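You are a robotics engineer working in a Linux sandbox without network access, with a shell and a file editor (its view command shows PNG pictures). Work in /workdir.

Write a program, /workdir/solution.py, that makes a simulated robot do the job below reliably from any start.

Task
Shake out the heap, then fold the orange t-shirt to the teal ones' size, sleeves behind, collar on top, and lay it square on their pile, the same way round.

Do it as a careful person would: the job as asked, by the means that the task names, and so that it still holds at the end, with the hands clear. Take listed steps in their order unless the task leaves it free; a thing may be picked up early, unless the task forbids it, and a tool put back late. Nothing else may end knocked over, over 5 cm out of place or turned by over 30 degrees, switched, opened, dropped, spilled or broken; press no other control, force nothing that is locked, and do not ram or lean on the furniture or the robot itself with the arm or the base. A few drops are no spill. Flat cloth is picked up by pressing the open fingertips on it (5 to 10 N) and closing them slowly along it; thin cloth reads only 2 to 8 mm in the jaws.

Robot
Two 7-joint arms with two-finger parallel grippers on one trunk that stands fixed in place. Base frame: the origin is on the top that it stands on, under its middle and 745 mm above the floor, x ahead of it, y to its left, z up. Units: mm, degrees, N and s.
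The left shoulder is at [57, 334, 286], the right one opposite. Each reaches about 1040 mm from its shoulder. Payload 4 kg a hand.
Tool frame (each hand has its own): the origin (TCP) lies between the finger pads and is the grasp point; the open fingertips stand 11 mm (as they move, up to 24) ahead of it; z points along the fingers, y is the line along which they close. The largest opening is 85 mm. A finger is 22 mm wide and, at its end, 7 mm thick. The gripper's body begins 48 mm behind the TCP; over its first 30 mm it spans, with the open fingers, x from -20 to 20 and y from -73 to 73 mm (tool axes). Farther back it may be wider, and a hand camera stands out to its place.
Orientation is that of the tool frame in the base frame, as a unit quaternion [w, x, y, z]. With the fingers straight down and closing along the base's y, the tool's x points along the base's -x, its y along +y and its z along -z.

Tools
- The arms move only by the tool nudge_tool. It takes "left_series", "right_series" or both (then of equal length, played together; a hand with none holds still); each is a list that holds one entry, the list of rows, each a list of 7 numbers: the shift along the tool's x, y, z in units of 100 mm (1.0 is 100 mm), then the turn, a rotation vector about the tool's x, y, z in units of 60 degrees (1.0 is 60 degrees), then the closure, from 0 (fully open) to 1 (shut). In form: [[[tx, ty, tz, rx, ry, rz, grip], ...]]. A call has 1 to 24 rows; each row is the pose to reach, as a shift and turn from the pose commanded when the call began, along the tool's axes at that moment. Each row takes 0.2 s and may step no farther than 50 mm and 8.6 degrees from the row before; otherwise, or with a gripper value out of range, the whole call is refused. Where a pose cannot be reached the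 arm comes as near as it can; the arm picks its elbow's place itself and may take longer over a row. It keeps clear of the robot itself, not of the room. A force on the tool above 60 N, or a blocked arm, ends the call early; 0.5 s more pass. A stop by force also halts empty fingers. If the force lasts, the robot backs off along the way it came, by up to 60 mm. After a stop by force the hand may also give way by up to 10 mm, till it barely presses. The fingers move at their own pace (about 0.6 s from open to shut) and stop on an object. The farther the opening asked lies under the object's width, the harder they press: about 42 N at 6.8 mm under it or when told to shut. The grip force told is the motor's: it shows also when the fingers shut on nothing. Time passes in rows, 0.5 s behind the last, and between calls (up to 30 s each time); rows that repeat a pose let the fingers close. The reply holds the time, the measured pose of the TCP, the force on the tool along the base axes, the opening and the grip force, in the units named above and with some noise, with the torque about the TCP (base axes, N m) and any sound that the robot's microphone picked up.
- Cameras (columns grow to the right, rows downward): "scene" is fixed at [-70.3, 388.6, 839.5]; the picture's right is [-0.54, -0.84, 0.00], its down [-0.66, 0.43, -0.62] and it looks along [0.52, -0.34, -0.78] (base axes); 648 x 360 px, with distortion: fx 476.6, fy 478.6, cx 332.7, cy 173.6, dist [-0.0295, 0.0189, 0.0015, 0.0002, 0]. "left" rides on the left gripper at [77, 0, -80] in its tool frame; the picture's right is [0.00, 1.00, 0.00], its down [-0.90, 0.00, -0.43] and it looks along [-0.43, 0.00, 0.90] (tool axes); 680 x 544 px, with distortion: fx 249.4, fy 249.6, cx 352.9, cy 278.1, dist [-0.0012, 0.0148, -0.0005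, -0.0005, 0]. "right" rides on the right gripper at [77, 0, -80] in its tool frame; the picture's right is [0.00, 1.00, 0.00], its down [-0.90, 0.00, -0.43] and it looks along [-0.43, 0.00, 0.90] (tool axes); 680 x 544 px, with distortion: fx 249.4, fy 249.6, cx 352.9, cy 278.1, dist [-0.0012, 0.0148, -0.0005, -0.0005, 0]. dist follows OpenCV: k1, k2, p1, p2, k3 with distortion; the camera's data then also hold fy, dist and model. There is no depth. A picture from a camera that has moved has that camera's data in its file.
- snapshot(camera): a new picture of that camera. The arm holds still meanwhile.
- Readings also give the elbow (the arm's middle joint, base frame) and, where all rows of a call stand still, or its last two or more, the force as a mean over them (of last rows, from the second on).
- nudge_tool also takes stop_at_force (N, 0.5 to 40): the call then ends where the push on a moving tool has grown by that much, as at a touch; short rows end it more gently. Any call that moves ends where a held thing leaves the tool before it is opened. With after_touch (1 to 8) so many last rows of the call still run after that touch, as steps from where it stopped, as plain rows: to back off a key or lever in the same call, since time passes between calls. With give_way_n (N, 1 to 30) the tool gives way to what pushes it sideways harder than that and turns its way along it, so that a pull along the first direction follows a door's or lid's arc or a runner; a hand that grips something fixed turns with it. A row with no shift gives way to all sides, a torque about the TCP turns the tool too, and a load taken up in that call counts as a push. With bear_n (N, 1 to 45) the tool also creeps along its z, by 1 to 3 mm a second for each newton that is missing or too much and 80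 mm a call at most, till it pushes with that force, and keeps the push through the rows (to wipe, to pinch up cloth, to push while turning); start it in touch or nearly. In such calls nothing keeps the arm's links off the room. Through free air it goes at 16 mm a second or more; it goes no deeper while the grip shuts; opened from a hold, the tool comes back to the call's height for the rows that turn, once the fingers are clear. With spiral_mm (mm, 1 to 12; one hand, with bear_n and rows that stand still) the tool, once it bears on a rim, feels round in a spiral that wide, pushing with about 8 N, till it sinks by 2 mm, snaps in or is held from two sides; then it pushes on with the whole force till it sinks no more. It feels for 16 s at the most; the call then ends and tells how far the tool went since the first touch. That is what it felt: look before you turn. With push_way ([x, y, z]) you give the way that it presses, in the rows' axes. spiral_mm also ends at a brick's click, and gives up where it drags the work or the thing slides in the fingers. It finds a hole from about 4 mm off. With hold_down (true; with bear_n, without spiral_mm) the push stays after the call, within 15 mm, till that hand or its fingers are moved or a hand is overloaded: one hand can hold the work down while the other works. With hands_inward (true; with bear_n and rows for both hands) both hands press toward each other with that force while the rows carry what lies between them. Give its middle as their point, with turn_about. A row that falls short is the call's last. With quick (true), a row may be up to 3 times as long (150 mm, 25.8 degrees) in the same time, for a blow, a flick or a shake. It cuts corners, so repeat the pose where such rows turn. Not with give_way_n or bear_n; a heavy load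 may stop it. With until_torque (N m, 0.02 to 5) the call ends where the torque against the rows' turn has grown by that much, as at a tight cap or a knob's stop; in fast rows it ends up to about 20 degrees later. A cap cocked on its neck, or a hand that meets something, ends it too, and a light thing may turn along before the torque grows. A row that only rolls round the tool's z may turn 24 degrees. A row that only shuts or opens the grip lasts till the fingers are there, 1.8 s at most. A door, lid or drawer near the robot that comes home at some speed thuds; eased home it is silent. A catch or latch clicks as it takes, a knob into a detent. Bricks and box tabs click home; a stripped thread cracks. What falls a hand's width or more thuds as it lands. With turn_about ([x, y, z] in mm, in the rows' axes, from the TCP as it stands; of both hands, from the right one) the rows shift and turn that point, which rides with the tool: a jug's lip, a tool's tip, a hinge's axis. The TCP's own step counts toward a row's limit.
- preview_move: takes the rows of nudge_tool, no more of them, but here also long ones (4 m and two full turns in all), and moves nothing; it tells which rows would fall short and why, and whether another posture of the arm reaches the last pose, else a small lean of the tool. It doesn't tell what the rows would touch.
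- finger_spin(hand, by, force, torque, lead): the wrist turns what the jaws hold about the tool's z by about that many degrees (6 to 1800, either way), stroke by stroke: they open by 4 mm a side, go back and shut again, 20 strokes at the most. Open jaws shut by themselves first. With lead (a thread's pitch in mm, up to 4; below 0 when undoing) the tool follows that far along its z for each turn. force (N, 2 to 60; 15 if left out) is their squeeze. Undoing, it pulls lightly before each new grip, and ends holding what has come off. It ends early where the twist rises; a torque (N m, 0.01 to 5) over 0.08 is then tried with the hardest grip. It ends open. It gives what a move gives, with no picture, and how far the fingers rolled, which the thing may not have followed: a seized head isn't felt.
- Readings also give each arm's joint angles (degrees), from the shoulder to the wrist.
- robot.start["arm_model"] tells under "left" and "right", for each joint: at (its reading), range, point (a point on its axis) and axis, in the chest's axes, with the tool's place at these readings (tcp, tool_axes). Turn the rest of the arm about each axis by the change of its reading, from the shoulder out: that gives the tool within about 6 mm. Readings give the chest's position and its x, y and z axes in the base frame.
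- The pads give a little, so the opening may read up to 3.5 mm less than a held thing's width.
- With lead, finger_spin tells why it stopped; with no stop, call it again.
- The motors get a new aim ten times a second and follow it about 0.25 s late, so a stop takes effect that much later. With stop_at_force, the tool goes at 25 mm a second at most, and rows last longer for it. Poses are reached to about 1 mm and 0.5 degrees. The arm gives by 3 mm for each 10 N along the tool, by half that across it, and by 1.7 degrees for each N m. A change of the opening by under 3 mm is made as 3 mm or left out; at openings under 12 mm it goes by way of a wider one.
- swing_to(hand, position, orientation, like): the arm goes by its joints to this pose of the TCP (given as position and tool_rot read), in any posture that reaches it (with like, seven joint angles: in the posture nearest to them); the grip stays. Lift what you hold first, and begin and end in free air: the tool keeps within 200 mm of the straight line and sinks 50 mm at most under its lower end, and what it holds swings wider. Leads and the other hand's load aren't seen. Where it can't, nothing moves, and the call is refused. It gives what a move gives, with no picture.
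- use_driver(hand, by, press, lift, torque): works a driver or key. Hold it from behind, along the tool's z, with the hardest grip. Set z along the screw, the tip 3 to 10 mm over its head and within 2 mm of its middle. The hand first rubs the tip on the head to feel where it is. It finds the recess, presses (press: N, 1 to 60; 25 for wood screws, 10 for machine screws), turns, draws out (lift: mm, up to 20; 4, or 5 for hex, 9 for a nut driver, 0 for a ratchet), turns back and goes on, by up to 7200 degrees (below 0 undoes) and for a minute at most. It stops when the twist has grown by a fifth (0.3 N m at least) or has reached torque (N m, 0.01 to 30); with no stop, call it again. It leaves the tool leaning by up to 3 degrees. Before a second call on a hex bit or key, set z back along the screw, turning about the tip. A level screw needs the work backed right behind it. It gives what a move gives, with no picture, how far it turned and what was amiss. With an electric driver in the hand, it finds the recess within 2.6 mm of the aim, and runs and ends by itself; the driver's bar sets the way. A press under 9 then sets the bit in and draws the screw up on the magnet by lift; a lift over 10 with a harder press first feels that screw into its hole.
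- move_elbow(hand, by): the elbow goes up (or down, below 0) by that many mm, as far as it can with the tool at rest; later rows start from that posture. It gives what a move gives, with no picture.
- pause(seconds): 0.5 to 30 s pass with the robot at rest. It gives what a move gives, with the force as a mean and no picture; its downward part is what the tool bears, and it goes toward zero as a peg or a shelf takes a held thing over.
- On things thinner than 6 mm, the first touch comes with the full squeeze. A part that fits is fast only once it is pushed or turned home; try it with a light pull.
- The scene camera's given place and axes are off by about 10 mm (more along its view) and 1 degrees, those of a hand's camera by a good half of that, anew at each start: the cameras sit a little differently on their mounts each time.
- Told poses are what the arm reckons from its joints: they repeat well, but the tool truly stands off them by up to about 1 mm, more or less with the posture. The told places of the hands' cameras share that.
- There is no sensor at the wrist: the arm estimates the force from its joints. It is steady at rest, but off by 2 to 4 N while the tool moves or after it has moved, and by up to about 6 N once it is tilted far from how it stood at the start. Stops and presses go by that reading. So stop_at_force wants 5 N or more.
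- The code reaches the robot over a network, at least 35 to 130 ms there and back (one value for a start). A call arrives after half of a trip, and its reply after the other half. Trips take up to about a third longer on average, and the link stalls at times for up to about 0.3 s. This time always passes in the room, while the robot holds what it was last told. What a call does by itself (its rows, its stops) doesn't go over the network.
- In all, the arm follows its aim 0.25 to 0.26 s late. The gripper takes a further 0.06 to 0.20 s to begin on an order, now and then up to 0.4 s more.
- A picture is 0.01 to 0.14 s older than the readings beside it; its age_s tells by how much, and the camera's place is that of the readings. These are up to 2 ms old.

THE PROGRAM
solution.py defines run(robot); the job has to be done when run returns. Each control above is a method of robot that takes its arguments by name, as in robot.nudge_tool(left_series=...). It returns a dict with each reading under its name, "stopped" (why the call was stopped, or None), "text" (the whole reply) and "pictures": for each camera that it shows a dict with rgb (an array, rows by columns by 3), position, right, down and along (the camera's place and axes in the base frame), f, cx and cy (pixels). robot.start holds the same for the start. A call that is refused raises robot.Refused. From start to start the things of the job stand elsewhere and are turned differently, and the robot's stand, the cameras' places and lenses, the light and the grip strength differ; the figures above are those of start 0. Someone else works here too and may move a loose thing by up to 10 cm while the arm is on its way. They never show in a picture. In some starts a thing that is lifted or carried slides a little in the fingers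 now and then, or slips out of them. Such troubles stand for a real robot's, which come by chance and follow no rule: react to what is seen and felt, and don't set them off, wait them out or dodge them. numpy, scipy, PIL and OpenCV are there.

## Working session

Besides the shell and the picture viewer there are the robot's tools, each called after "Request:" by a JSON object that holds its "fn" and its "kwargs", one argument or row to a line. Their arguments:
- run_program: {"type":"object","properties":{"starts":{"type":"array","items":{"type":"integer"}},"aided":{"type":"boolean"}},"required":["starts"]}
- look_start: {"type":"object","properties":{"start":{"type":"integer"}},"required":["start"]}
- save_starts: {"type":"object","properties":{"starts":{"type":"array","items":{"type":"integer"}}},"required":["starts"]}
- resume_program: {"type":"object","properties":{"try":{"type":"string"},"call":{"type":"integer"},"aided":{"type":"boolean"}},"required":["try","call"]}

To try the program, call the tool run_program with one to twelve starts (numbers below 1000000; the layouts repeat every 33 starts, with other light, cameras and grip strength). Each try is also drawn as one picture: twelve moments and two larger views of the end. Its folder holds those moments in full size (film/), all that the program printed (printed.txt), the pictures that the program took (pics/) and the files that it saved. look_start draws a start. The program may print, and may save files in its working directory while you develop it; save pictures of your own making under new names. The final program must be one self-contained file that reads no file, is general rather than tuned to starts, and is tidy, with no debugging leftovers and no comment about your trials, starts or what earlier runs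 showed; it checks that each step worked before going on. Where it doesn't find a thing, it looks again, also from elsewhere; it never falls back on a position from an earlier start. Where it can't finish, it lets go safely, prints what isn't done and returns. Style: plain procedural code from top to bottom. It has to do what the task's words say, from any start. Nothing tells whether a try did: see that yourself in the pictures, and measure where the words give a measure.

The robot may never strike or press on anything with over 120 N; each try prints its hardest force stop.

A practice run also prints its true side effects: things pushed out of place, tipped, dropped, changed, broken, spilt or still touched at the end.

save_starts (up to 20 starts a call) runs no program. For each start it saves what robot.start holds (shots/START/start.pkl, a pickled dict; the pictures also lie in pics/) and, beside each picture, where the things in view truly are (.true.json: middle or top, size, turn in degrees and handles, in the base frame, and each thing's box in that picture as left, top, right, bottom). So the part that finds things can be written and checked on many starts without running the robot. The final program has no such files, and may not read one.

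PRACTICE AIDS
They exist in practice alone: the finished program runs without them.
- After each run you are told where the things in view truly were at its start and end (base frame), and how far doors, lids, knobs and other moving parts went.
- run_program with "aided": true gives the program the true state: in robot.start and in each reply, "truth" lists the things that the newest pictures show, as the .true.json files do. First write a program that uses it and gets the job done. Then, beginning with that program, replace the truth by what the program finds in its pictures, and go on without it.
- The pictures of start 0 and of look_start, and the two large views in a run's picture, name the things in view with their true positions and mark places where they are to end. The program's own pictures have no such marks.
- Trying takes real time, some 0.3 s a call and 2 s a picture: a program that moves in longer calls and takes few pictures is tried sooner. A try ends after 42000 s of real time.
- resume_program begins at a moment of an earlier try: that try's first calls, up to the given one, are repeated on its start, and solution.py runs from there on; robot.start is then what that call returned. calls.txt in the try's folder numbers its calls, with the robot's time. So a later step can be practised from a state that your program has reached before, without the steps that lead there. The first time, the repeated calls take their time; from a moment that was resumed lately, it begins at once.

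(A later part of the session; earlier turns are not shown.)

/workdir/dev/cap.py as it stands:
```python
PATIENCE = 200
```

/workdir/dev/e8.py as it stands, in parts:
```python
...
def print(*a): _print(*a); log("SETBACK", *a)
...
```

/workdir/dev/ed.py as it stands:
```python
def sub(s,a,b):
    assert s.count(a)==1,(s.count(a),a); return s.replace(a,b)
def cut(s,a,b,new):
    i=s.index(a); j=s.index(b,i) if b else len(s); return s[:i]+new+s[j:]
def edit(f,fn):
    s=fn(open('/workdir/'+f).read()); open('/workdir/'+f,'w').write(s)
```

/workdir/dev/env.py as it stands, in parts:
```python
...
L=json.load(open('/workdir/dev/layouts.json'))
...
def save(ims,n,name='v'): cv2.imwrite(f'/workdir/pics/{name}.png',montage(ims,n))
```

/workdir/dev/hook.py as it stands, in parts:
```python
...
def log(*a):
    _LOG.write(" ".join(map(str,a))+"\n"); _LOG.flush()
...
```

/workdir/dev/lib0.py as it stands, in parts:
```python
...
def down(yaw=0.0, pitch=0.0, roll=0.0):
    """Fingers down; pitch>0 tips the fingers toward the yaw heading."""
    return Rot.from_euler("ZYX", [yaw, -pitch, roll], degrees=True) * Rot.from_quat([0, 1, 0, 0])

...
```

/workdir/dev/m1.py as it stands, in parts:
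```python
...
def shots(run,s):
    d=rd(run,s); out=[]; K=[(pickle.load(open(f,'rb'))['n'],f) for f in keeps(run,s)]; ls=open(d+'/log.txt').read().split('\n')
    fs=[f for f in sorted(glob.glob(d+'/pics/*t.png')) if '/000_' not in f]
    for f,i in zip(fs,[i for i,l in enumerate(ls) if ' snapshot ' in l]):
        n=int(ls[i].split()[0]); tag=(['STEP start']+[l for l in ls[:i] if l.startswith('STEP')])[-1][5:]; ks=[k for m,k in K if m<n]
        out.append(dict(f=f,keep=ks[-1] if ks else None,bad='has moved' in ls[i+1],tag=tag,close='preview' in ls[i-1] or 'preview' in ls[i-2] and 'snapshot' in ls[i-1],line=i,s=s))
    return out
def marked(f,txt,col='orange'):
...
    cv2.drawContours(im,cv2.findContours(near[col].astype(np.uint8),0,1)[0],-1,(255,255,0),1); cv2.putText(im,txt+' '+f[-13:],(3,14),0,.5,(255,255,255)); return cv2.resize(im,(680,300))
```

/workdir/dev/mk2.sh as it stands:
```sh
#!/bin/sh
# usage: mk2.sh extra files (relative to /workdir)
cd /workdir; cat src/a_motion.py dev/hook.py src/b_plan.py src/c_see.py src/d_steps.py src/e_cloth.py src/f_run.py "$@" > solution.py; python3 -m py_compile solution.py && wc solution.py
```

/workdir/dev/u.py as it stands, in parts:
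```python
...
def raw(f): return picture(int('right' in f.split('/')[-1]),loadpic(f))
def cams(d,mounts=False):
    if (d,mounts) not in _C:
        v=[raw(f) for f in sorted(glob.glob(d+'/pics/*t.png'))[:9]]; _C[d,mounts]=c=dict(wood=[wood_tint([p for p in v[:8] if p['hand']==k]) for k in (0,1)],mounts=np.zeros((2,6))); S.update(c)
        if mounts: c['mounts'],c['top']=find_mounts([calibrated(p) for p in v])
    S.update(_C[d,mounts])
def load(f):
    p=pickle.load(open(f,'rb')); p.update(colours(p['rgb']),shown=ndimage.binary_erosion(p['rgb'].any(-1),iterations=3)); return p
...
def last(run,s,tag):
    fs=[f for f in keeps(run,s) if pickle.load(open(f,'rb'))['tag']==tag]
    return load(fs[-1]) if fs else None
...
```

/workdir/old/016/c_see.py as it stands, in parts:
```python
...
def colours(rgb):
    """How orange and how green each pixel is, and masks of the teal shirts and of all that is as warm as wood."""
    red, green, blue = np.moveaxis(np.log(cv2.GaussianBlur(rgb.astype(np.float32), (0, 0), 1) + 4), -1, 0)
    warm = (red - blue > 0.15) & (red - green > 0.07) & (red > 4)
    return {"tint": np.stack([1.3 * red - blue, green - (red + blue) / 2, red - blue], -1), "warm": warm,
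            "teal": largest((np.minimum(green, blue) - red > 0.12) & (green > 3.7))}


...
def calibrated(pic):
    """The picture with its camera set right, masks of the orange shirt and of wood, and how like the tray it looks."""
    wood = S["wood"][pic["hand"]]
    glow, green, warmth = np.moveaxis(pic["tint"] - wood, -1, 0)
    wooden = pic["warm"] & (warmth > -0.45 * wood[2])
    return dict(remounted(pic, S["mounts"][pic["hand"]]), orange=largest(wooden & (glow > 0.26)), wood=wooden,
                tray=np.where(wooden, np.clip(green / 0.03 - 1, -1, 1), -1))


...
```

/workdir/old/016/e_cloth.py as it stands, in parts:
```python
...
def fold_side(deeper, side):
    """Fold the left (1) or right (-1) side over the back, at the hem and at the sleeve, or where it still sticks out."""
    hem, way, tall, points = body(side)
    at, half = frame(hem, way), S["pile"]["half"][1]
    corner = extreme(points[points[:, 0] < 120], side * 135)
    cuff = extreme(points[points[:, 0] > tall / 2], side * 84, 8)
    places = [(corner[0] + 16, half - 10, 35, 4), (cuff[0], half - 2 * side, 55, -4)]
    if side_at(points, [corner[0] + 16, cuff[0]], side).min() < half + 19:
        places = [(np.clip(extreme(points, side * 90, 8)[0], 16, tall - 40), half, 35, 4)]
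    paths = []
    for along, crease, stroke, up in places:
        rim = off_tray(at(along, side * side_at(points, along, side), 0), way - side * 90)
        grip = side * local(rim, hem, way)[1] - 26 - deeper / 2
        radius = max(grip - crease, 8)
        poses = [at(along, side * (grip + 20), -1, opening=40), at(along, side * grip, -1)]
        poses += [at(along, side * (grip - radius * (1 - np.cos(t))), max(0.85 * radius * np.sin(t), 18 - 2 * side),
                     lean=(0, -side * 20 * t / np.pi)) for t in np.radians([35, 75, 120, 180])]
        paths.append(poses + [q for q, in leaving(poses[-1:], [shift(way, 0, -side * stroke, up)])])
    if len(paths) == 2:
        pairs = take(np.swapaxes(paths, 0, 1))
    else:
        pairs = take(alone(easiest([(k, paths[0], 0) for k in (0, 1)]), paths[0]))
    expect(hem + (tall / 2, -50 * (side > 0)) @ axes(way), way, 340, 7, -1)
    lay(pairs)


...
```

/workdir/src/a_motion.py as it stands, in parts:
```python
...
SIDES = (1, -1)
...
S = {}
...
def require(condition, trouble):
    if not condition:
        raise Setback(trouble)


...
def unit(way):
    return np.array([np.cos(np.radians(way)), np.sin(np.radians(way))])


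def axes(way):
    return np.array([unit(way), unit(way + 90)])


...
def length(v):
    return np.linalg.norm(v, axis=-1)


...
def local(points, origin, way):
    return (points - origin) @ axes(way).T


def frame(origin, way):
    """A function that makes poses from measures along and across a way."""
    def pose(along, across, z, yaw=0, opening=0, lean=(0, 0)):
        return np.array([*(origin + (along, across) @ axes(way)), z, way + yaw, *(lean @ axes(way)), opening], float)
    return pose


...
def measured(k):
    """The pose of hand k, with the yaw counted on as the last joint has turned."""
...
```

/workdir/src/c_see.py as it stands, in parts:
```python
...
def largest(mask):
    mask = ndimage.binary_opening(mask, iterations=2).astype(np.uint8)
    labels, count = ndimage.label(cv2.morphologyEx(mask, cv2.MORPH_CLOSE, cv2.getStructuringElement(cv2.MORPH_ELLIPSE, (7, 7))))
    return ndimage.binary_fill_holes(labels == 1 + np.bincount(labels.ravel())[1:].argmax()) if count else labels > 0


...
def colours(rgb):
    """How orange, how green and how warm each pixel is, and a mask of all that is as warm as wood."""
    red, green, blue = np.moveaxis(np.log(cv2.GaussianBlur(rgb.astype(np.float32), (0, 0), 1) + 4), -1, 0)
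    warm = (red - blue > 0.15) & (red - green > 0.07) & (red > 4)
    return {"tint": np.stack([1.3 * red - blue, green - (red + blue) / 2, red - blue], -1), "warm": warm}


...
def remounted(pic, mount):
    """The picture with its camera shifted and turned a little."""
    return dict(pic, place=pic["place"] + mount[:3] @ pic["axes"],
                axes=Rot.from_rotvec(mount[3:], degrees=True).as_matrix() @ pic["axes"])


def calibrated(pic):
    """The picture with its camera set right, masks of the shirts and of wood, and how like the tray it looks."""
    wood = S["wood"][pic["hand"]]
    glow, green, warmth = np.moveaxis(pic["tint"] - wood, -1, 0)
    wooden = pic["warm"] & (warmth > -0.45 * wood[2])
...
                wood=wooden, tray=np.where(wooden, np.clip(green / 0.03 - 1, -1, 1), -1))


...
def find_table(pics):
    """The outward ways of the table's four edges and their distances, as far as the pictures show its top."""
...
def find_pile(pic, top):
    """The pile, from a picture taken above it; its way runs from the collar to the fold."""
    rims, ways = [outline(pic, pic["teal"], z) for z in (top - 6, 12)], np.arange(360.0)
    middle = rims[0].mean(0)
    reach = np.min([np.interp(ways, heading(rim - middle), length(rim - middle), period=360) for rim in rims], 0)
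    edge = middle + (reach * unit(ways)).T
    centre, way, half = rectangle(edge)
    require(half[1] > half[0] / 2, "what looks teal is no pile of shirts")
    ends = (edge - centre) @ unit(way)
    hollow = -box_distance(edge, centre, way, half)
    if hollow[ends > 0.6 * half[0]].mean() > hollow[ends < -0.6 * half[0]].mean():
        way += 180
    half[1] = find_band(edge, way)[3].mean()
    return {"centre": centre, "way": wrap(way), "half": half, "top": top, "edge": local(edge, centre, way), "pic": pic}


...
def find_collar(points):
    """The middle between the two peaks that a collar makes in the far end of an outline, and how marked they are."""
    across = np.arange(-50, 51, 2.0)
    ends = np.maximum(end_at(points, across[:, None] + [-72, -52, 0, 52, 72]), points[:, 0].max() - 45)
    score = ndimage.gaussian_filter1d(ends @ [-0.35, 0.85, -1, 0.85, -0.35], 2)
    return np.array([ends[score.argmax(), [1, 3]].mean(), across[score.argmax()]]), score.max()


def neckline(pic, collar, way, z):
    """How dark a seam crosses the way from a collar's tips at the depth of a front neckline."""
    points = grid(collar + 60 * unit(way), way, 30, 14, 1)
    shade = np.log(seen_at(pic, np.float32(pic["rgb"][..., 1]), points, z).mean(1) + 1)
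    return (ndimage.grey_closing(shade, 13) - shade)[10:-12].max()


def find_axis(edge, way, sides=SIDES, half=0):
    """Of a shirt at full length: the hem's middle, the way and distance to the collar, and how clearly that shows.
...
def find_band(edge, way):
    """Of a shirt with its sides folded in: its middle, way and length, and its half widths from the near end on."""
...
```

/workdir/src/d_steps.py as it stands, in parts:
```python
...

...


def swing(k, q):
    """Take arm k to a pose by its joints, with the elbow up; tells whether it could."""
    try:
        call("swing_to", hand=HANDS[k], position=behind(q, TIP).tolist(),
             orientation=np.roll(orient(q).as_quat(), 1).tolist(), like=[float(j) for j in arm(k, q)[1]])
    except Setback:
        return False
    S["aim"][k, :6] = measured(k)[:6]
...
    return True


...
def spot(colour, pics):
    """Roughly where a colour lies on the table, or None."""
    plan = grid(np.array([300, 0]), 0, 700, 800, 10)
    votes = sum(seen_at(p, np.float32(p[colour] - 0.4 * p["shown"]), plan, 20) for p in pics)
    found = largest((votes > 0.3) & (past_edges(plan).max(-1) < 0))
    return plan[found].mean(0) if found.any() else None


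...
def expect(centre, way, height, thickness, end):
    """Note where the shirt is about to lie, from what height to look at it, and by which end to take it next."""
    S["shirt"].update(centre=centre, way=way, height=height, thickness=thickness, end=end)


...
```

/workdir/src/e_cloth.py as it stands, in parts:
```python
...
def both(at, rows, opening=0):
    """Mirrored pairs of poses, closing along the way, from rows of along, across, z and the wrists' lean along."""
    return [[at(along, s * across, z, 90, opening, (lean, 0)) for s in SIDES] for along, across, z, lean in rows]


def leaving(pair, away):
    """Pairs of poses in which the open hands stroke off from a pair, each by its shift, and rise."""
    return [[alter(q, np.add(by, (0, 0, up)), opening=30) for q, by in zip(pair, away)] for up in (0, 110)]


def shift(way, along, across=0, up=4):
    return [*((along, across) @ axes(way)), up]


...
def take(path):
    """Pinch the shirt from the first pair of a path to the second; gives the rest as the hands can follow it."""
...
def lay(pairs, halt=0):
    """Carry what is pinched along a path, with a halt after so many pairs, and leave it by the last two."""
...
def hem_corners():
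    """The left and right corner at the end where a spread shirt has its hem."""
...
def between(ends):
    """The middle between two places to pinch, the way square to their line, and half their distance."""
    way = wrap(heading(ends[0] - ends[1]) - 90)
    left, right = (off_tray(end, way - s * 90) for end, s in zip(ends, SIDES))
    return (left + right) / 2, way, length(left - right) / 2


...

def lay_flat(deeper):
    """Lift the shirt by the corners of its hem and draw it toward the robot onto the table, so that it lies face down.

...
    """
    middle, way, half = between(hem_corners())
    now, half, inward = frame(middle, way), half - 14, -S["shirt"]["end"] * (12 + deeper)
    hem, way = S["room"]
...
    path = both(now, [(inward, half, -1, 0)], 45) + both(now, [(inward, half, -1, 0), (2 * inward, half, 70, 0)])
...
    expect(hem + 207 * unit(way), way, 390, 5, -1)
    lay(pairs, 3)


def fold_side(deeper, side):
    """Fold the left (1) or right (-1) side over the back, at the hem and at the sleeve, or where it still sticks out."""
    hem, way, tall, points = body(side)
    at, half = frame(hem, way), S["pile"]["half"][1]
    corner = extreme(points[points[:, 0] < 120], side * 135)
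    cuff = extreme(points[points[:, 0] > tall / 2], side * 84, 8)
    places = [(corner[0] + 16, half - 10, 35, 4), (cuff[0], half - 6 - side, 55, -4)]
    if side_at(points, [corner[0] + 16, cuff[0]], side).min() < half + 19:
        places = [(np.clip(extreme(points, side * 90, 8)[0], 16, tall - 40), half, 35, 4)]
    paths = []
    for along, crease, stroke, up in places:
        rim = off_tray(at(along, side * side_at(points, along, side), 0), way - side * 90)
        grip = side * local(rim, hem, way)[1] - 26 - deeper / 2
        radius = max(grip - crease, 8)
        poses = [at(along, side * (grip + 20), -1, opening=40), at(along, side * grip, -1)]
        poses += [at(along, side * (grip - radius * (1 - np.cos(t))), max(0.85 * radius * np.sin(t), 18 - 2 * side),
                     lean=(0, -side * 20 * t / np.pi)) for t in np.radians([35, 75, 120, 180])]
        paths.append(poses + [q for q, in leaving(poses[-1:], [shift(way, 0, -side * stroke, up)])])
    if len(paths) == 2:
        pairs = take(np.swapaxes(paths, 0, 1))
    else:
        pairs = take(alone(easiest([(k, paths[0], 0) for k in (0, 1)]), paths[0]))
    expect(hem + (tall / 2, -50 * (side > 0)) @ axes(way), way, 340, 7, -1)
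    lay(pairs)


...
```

```bash
cd /workdir && cat >> dev/ed.py <<'EOF'
def edit(f,fn):
    s=fn(open('/workdir/'+f).read()); open('/workdir/'+f,'w').write(s)
EOF
cat > /tmp/edit.py <<'EOF'
exec(open('/workdir/dev/ed.py').read())
def c(s):
    s=sub(s,"How orange and how green each pixel is, and masks of the teal shirts and of all that is as warm as wood.","How orange, how green and how warm each pixel is, and a mask of all that is as warm as wood.")
    s=sub(s,''' "warm": warm,
            "teal": largest((np.minimum(green, blue) - red > 0.12) & (green > 3.7))}''',' "warm": warm}')
    s=sub(s,"masks of the orange shirt and of wood,","masks of the shirts and of wood,")
    s=sub(s,'''    return dict(remounted(pic, S["mounts"][pic["hand"]]), orange=largest(wooden & (glow > 0.26)), wood=wooden,
                tray=''','''    teal = (green - warmth / 2 > 0.48) & (green > 0.07) & (pic["rgb"][..., 1] > 36)
    return dict(remounted(pic, S["mounts"][pic["hand"]]), orange=largest(wooden & (glow > 0.26)), teal=largest(teal),
                wood=wooden, tray=''')
    s=sub(s,"    ends = (edge - centre) @ unit(way)\n","    require(half[1] > half[0] / 2, \"what looks teal is no pile of shirts\")\n    ends = (edge - centre) @ unit(way)\n")
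    return s
edit('src/c_see.py',c)
def d(s):
    s=sub(s,'''        except Setback:
            pass
        for k, q in enumerate(part[-1]):''','''        except Setback:
            check_untouched()
        for k, q in enumerate(part[-1]):''')
    s=sub(s,'''    S["aim"][k, :6] = measured(k)[:6]
    return True
''','''    S["aim"][k, :6] = measured(k)[:6]
    check_untouched()
    return True
''')
    s=sub(s,'''def swing(k, q):''','''def check_untouched():
    require("force" not in (S["now"].get("stopped") or ""), "a hand has met something on its way")


def swing(k, q):''')
    return s
edit('src/d_steps.py',d)
def e(s):
    s=cut(s,"def lay_flat(deeper):","def fold_side",'''def lay_flat(deeper):
    """Lift the shirt by the corners of its hem and draw it toward the robot onto the table, so that it lies face down.

    It is drawn over the table twice: it hangs with a belly toward the side it lay on, and only lands smooth on that side.
    """
    middle, way, half = between(hem_corners())
    now, half, inward = frame(middle, way), half - 14, -S["shirt"]["end"] * (12 + deeper)
    hem, way = S["room"]
    stroke = [(along, half + 3, z, 0) for along, z in ((330, 400), (480, 445), (427, 417), (362, 373), (197, 190), (60, 42))]
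    path = both(now, [(inward, half, -1, 0)], 45) + both(now, [(inward, half, -1, 0), (2 * inward, half, 70, 0)])
    path += both(frame(hem, way), 2 * stroke + [(20, half, 6, 0)])
    pairs = take(path + leaving(path[-1], [shift(way, -40, s * 5, -3) for s in SIDES]))
    expect(hem + 207 * unit(way), way, 390, 5, -1)
    lay(pairs, 3)


''')
    s=sub(s,"(cuff[0], half - 2 * side","(cuff[0], half - 6 - side")
    return s
edit('src/e_cloth.py',e)
EOF
python3 /tmp/edit.py
sed -i 's/def load(f):/def load(f):/' dev/u.py
cat > dev/n5.py <<'EOF'
# bearings over all tries
exec(open('/workdir/dev/u.py').read())
for d in sorted(glob.glob('/workdir/runs/01[4-9]_start*'))[int(sys.argv[1])::2]:
    s=int(re.search(r'(\d+)\D*$',d).group(1)); o=L[str(s%33)]; cams(d)
    V=[calibrated(raw(f)) for f in sorted(glob.glob(d+'/pics/*t.png'))[:9]]
    S['table']=t=find_table(V[:8]); c=spot('teal',V[:8]); h=spot('orange',V[:8])
    try: p=find_pile(V[8],40)['half'].round()
    except Setback as e: p=e
    bad=abs(t[0][0]-o['a'])>2 or abs(t[1][0]+t[1][2]-800)>20 or abs(t[1][1]+t[1][3]-1090)>20 or length(c-o['tray'])>25 or length(h-o['heap'])>30 or isinstance(p,Exception) or np.abs(p-(109,88.5)).max()>3
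    if bad: print(s,t[0][0],t[1],length(c-o['tray']).round(),length(h-o['heap']).round(),p)
EOF
export OMP_NUM_THREADS=1; timeout 570 python3 dev/n5.py 0 > /tmp/a.txt 2>&1 & timeout 570 python3 dev/n5.py 1 >/tmp/b.txt 2>&1; wait; cat /tmp/a.txt /tmp/b.txt; cat dev/m1.py | head -20
```

```text
165 -44.0 [390. 715. 385. 375.] 4.0 2.0 [106.  86.]
176 -45.0 [540. 670. 260. 365.] 8.0 4.0 [111.  90.]
188 -45.0 [490. 520. 310. 545.] 8.0 6.0 [106.  88.]
198 -44.0 [390. 710. 380. 380.] 2.0 3.0 [106.  85.]
206 0.0 [700. 425. 120. 680.] 10.0 3.0 [113.  92.]
220 -45.0 [440. 525. 355. 340.] 5.0 4.0 [109.  91.]
207 0.0 [540. 575. 265. 530.] 5.0 6.0 [113.  90.]
169 -44.0 [490. 710. 295. 330.] 1.0 4.0 [107.  87.]
180 -45.0 [540. 520. 260. 545.] 10.0 4.0 [105.  88.]
187 -45.0 [450. 525. 365. 345.] 8.0 9.0 [113.  93.]
200 -46.0 [490. 575. 325. 525.] 5.0 7.0 [111.  92.]
225 0.0 [535. 580. 260. 525.] 4.0 7.0 [113.  92.]
204 -1.0 [595. 595. 220. 525.] 4.0 5.0 [112.  91.]
210 0.0 [585. 415. 200. 670.] 6.0 2.0 what looks teal is no pile of shirts
# close-up checks: pictures that preceded "has moved"
exec(open('/workdir/dev/u.py').read())
def shots(run,s):
    d=rd(run,s); out=[]; K=[(pickle.load(open(f,'rb'))['n'],f) for f in keeps(run,s)]; ls=open(d+'/log.txt').read().split('\n')
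    fs=[f for f in sorted(glob.glob(d+'/pics/*t.png')) if '/000_' not in f]
    for f,i in zip(fs,[i for i,l in enumerate(ls) if ' snapshot ' in l]):
        n=int(ls[i].split()[0]); tag=(['STEP start']+[l for l in ls[:i] if l.startswith('STEP')])[-1][5:]; ks=[k for m,k in K if m<n]
        out.append(dict(f=f,keep=ks[-1] if ks else None,bad='has moved' in ls[i+1],tag=tag,close='preview' in ls[i-1] or 'preview' in ls[i-2] and 'snapshot' in ls[i-1],line=i,s=s))
    return out
def marked(f,txt,col='orange'):
    near=(cams(f.split('/pics')[0]),calibrated(raw(f)))[1]; im=near['rgb'][...,::-1].copy()
    cv2.drawContours(im,cv2.findContours(near[col].astype(np.uint8),0,1)[0],-1,(255,255,0),1); cv2.putText(im,txt+' '+f[-13:],(3,14),0,.5,(255,255,255)); return cv2.resize(im,(680,300))
```

```bash
cd /workdir && cat > dev/n6.py <<'EOF'
exec(open('/workdir/dev/m1.py').read())
ims=[]; al=[]; nk=[]
for d in sorted(glob.glob('/workdir/runs/01[456]_start*')):
    run=d.split('/')[-1][:3]; s=int(re.search(r'(\d+)\D*$',d).group(1)); cams(d); ls=open(d+'/log.txt').read().split('\n')
    for tag in ('pile','flat'):
        p=last(run,s,tag)
        if p:
            sh=p['shirt']; c,w,_,_=find_band(sh['edge'],sh['way'])
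            if tag=='flat': c,w,t,_=find_axis(sh['edge'],sh['way'],SIDES,0); w+=180
            col,_=find_collar(local(sh['edge'],c,w+180)); nk.append((tag,round(neckline(p,c-col@axes(w),w,sh['z']),3),s))
    if s==203:
        sh=shots(run,s)
        for i,x in enumerate(sh):
            if 'moved' in ls[x['line']+1]: ims=[marked(y['f'],'') for y in sh[i-2:i+2]]
save(ims,2)
print(sorted(n[1:] for n in nk if n[0]=='pile')); print(sorted(n[1] for n in nk if n[0]=='flat'))
EOF
OMP_NUM_THREADS=1 python3 dev/n6.py 2>&1 | sed 's/np.float32//g'
```

```text
[((0.035), 203), ((0.043), 172), ((0.06), 168), ((0.071), 204), ((0.094), 225), ((0.099), 206), ((0.118), 170), ((0.118), 211), ((0.131), 207), ((0.132), 223), ((0.146), 208), ((0.152), 221), ((0.154), 165), ((0.161), 199), ((0.163), 176), ((0.167), 220), ((0.186), 214), ((0.191), 200), ((0.207), 219), ((0.218), 198), ((0.229), 188), ((0.234), 217), ((0.244), 212), ((0.266), 226), ((0.27), 215), ((0.277), 222), ((0.293), 218), ((0.297), 167), ((0.325), 224), ((0.327), 202), ((0.34), 180), ((0.53), 182)]
[(0.01), (0.012), (0.018), (0.02), (0.02), (0.024), (0.024), (0.024), (0.025), (0.025), (0.025), (0.026), (0.026), (0.026), (0.027), (0.027), (0.028), (0.029), (0.029), (0.032), (0.033), (0.034), (0.035), (0.035), (0.036), (0.037), (0.038), (0.038), (0.039), (0.041), (0.041), (0.043), (0.043), (0.059), (0.063)]
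```

View /workdir/pics/v.png

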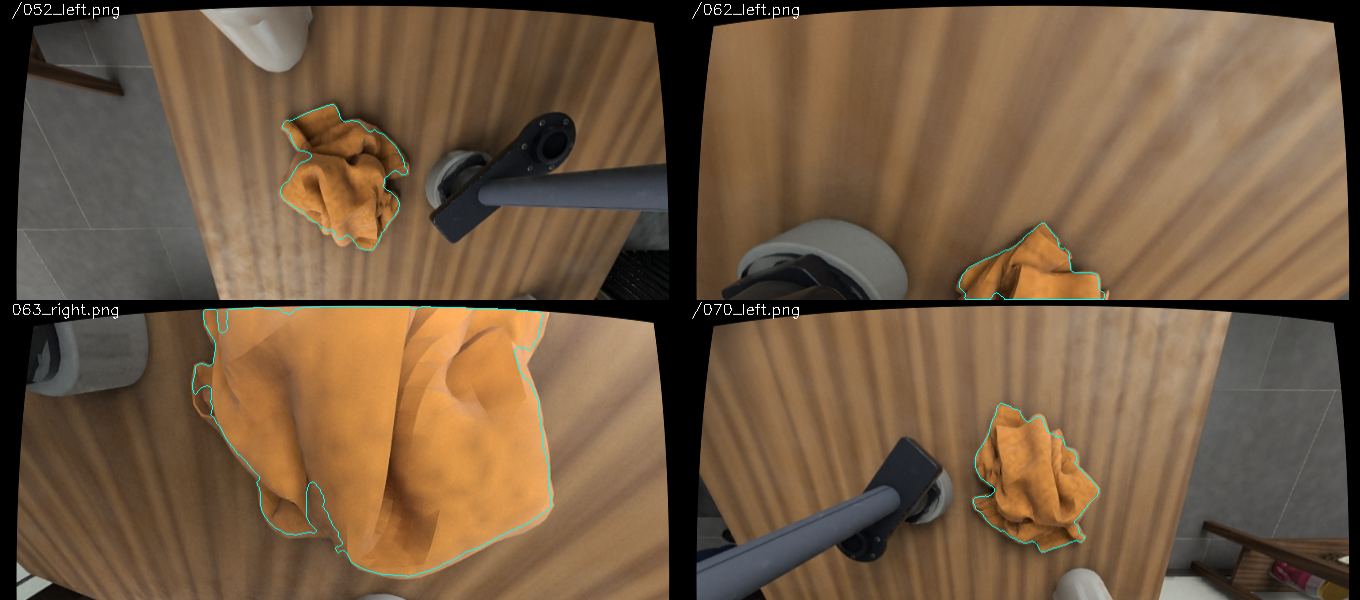

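```bash
cd /workdir && sh dev/mk2.sh dev/e8.py dev/cap.py; export OMP_NUM_THREADS=1; (timeout 500 python3 dev/dry2.py 3 7 11 15 32 22 0 2 > /tmp/a.txt 2>&1 &  timeout 500 python3 dev/dry2.py 12 18 29 30 31 17 23 25 5 > /tmp/b.txt 2>&1; wait); cut -c1-260 /tmp/a.txt /tmp/b.txt | grep -v "collar is not" | sed 's/start(-j2 [0-9]*)//' | uniq | head -40; grep -h "stopped" runs/01[456]_start*/log.txt | sed 's/.*stopped/stopped/; s/[0-9]\+/N/g' | cut -c1-130 | sort | uniq -c
```

```text
 1395  8742 65211 solution.py
3 cpu 25 t 160 sw 13  tray() flat(lean 35 -j2 -1) half(sR 11688) pile(-j2 3)
7 cpu 22 t 156 sw 10  tray() pile(lean 34)
11 cpu 19 t 122 sw 7  shake(cr 56 -j2 -1) flat(lean 43 -j2 12) tray()
15 cpu 26 t 164 sw 17  tray(sR 249) flat(lean 47 -j2 11) half(-j2 -1)
32 cpu 20 t 157 sw 12  tray() pile(lean 48 -j2 -0)
22 cpu 23 t 160 sw 9  tray() shake(-j2 3) flat(-j2 -1) pile(-j2 1)
0 cpu 22 t 163 sw 14  tray() shake(sR 66) half(lean 33) pile(lean 38 -j2 -1)
2 cpu 26 t 157 sw 9  tray() shake(-j2 -3) flat(-j2 -2)
12 cpu 18 t 123 sw 6  pile(-j2 -3) tray()
18 cpu 17 t 121 sw 8  pile(lean 67) tray()
29 cpu 18 t 118 sw 6  pile(lean 32) tray()
30 cpu 19 t 119 sw 6  tray()
31 cpu 18 t 118 sw 7  pile(lean 36) tray()
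17 cpu 25 t 154 sw 10  tray() flat(lean 34)
23 cpu 25 t 160 sw 13  tray() shake(lean 33 -j2 0) flat(-j2 1) pile(-j2 1)
25 cpu 28 t 153 sw 10  tray()
5 cpu 24 t 162 sw 14  tray() shake(-j2 -1) pile(sR 2632 -j2 -0)
      2 stopped (right hand): the arm was blocked (hand on something outside); the commanded pose is now the measured one']
      1 stopped (right hand): the force on the tool passed its limit at N N (the readings are from after the stop); the commanded pose is 
      1 stopped in row N (left hand): the force on the tool changed by as much as was asked (hand on the other arm); the commanded pose no
      8 stopped in row N (left hand): the force on the tool changed by as much as was asked; the commanded pose now lies on the row's line
      2 stopped in row N (left hand): the force on the tool passed its limit at N N (the readings are from after the stop); the commanded 
      1 stopped in row N (left hand): the held thing left the tool; the commanded pose is now the measured one']
      1 stopped in row N (left hand): the held thing left the tool; the commanded pose is now the measured one.
      3 stopped in row N (right hand): the arm was blocked (forearm on something outside); the commanded pose is now the measured one']
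      3 stopped in row N (right hand): the arm was blocked (forearm on something outside); the commanded pose is now the measured one.
      2 stopped in row N (right hand): the arm was blocked (hand on something outside); the commanded pose is now the measured one']
      9 stopped in row N (right hand): the force on the tool changed by as much as was asked; the commanded pose now lies on the row's lin
      2 stopped in row N (right hand): the force on the tool passed its limit at N N (the readings are from after the stop); the commanded
```

```bash
cd /workdir && cat > /tmp/edit.py <<'EOF'
exec(open('/workdir/dev/ed.py').read())
def d(s):
    s=cut(s,"def check_untouched():","def swing(k, q):","")
    s=sub(s,"    check_untouched()\n    return True\n","    require(not S[\"now\"].get(\"stopped\"), \"an arm has met something on its way\")\n    return True\n")
    s=sub(s,"            check_untouched()\n","            if S[\"now\"].get(\"stopped\"):\n                break\n")
    return s
edit('src/d_steps.py',d)
EOF
grep -q "def check_untouched" src/d_steps.py && python3 /tmp/edit.py; sh dev/mk2.sh dev/e8.py dev/cap.py; export OMP_NUM_THREADS=1; (timeout 500 python3 dev/dry2.py 3 -t > /tmp/a.txt 2>&1; cp /tmp/log.txt /tmp/log3.txt; timeout 500 python3 dev/dry2.py 5 -t > /tmp/b.txt 2>&1); grep -B2 -m9 "^half" /tmp/a.txt | sed 's/, /,/g; s/\.0//g' | cut -c1-170; grep -B2 -m12 "^pile" /tmp/b.txt | sed 's/, /,/g; s/\.0//g'| cut -c1-170
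```

```text
 1392  8737 65177 solution.py
right 2 [[383,162,298,164,8,-3,67],[358,-122,268,199,8,7,67]] [0,0,0,20,-206,-13,89]
right 2 [[465,183,380,179,1,-1,85],[321,-88,339,229,8,7,85]] [0,0,0,20,-206,-13,97]
half 4 [[400,168,287,136,5,-3,72],[255,-68,259,170,9,10,72]] [0,0,0,0,-213,-14,93]
half 4 [[335,164,193,92,7,-4,58],[178,-63,180,113,8,7,58]] [0,0,0,0,-207,-13,93]
half 5 [[219,103,100,47,4,0,45],[128,-9,100,49,9,-18,45]] [0,4,0,0,-205,-10,93]
half 10 [[219,104,1,43,6,5,3],[127,-2,1,43,-2,-10,3]] [0,11688,0,10,-205,-10,93]
half 14 [[485,-131,32,35,14,-5,3],[391,-236,32,43,7,-18,3]] [0,11688,0,19,-205,-9,93]
half 2 [[485,-131,35,35,14,-5,30],[391,-236,35,43,7,-18,30]] [0,11688,0,19,-205,-9,93]
half 5 [[499,-144,146,38,4,-4,30],[406,-250,146,43,18,-15,30]] [0,11688,0,19,-205,-9,93]
half 2 [[489,-67,197,42,3,-3,48],[418,-350,224,49,13,-6,48]] [0,11688,0,19,-205,-9,93]
half 2 [[443,-73,249,45,1,-1,67],[466,-364,302,54,6,-3,67]] [0,11688,0,19,-205,-9,93]
half 2 [[453,14,249,69,5,-3,67],[474,-275,302,100,5,-1,67]] [0,4,0,26,-226,-11,103]
half 2 [[429,-37,300,63,0,0,85],[483,-255,380,95,0,0,85]] [0,4,0,26,-226,-11,103]
pile 2 [[425,91,310,59,2,-1,85],[483,-255,380,95,0,0,85]] [0,0,0,0,-274,-16,94]
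pile 2 [[423,217,319,54,7,-2,85],[483,-255,380,95,0,0,85]] [0,0,0,0,-237,-15,94]
pile 2 [[411,347,329,50,11,0,85],[483,-255,380,95,0,0,85]] [0,0,0,0,-215,-14,95]
pile 6 [[398,243,254,114,10,-2,73],[427,-193,288,204,3,1,73]] [0,0,0,0,-215,-14,95]
pile 6 [[373,146,178,179,4,-1,62],[363,-137,195,312,2,2,62]] [0,0,0,0,-215,-14,95]
pile 7 [[352,39,103,243,-1,-2,50],[292,-80,103,419,-17,-4,50]] [0,2,0,0,-215,-12,95]
pile 10 [[351,38,4,242,-3,-5,3],[291,-80,5,408,-7,-8,3]] [0,2632,0,11,-215,-12,95]
pile 19 [[278,486,265,229,7,7,3],[192,383,265,399,1,-26,3]] [0,2632,0,26,-143,-0,95]
pile 11 [[470,325,61,229,25,-13,3],[384,222,61,378,0,-13,3]] [0,2632,0,28,-143,-0,95]
pile 2 [[470,325,64,229,25,-13,30],[384,222,64,378,0,-13,30]] [0,2632,0,28,-143,-0,95]
pile 5 [[489,309,175,229,25,-13,30],[403,207,175,380,-2,-14,30]] [0,2632,0,28,-143,-0,95]
```

```bash
cd /workdir && wc -l src/*.py && cat dev/mk2.sh
```

```text
  193 src/a_motion.py
  237 src/b_plan.py
  263 src/c_see.py
  290 src/d_steps.py
  267 src/e_cloth.py
   78 src/f_run.py
 1328 total
#!/bin/sh
# usage: mk2.sh extra files (relative to /workdir)
cd /workdir; cat src/a_motion.py dev/hook.py src/b_plan.py src/c_see.py src/d_steps.py src/e_cloth.py src/f_run.py "$@" > solution.py; python3 -m py_compile solution.py && wc solution.py
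```

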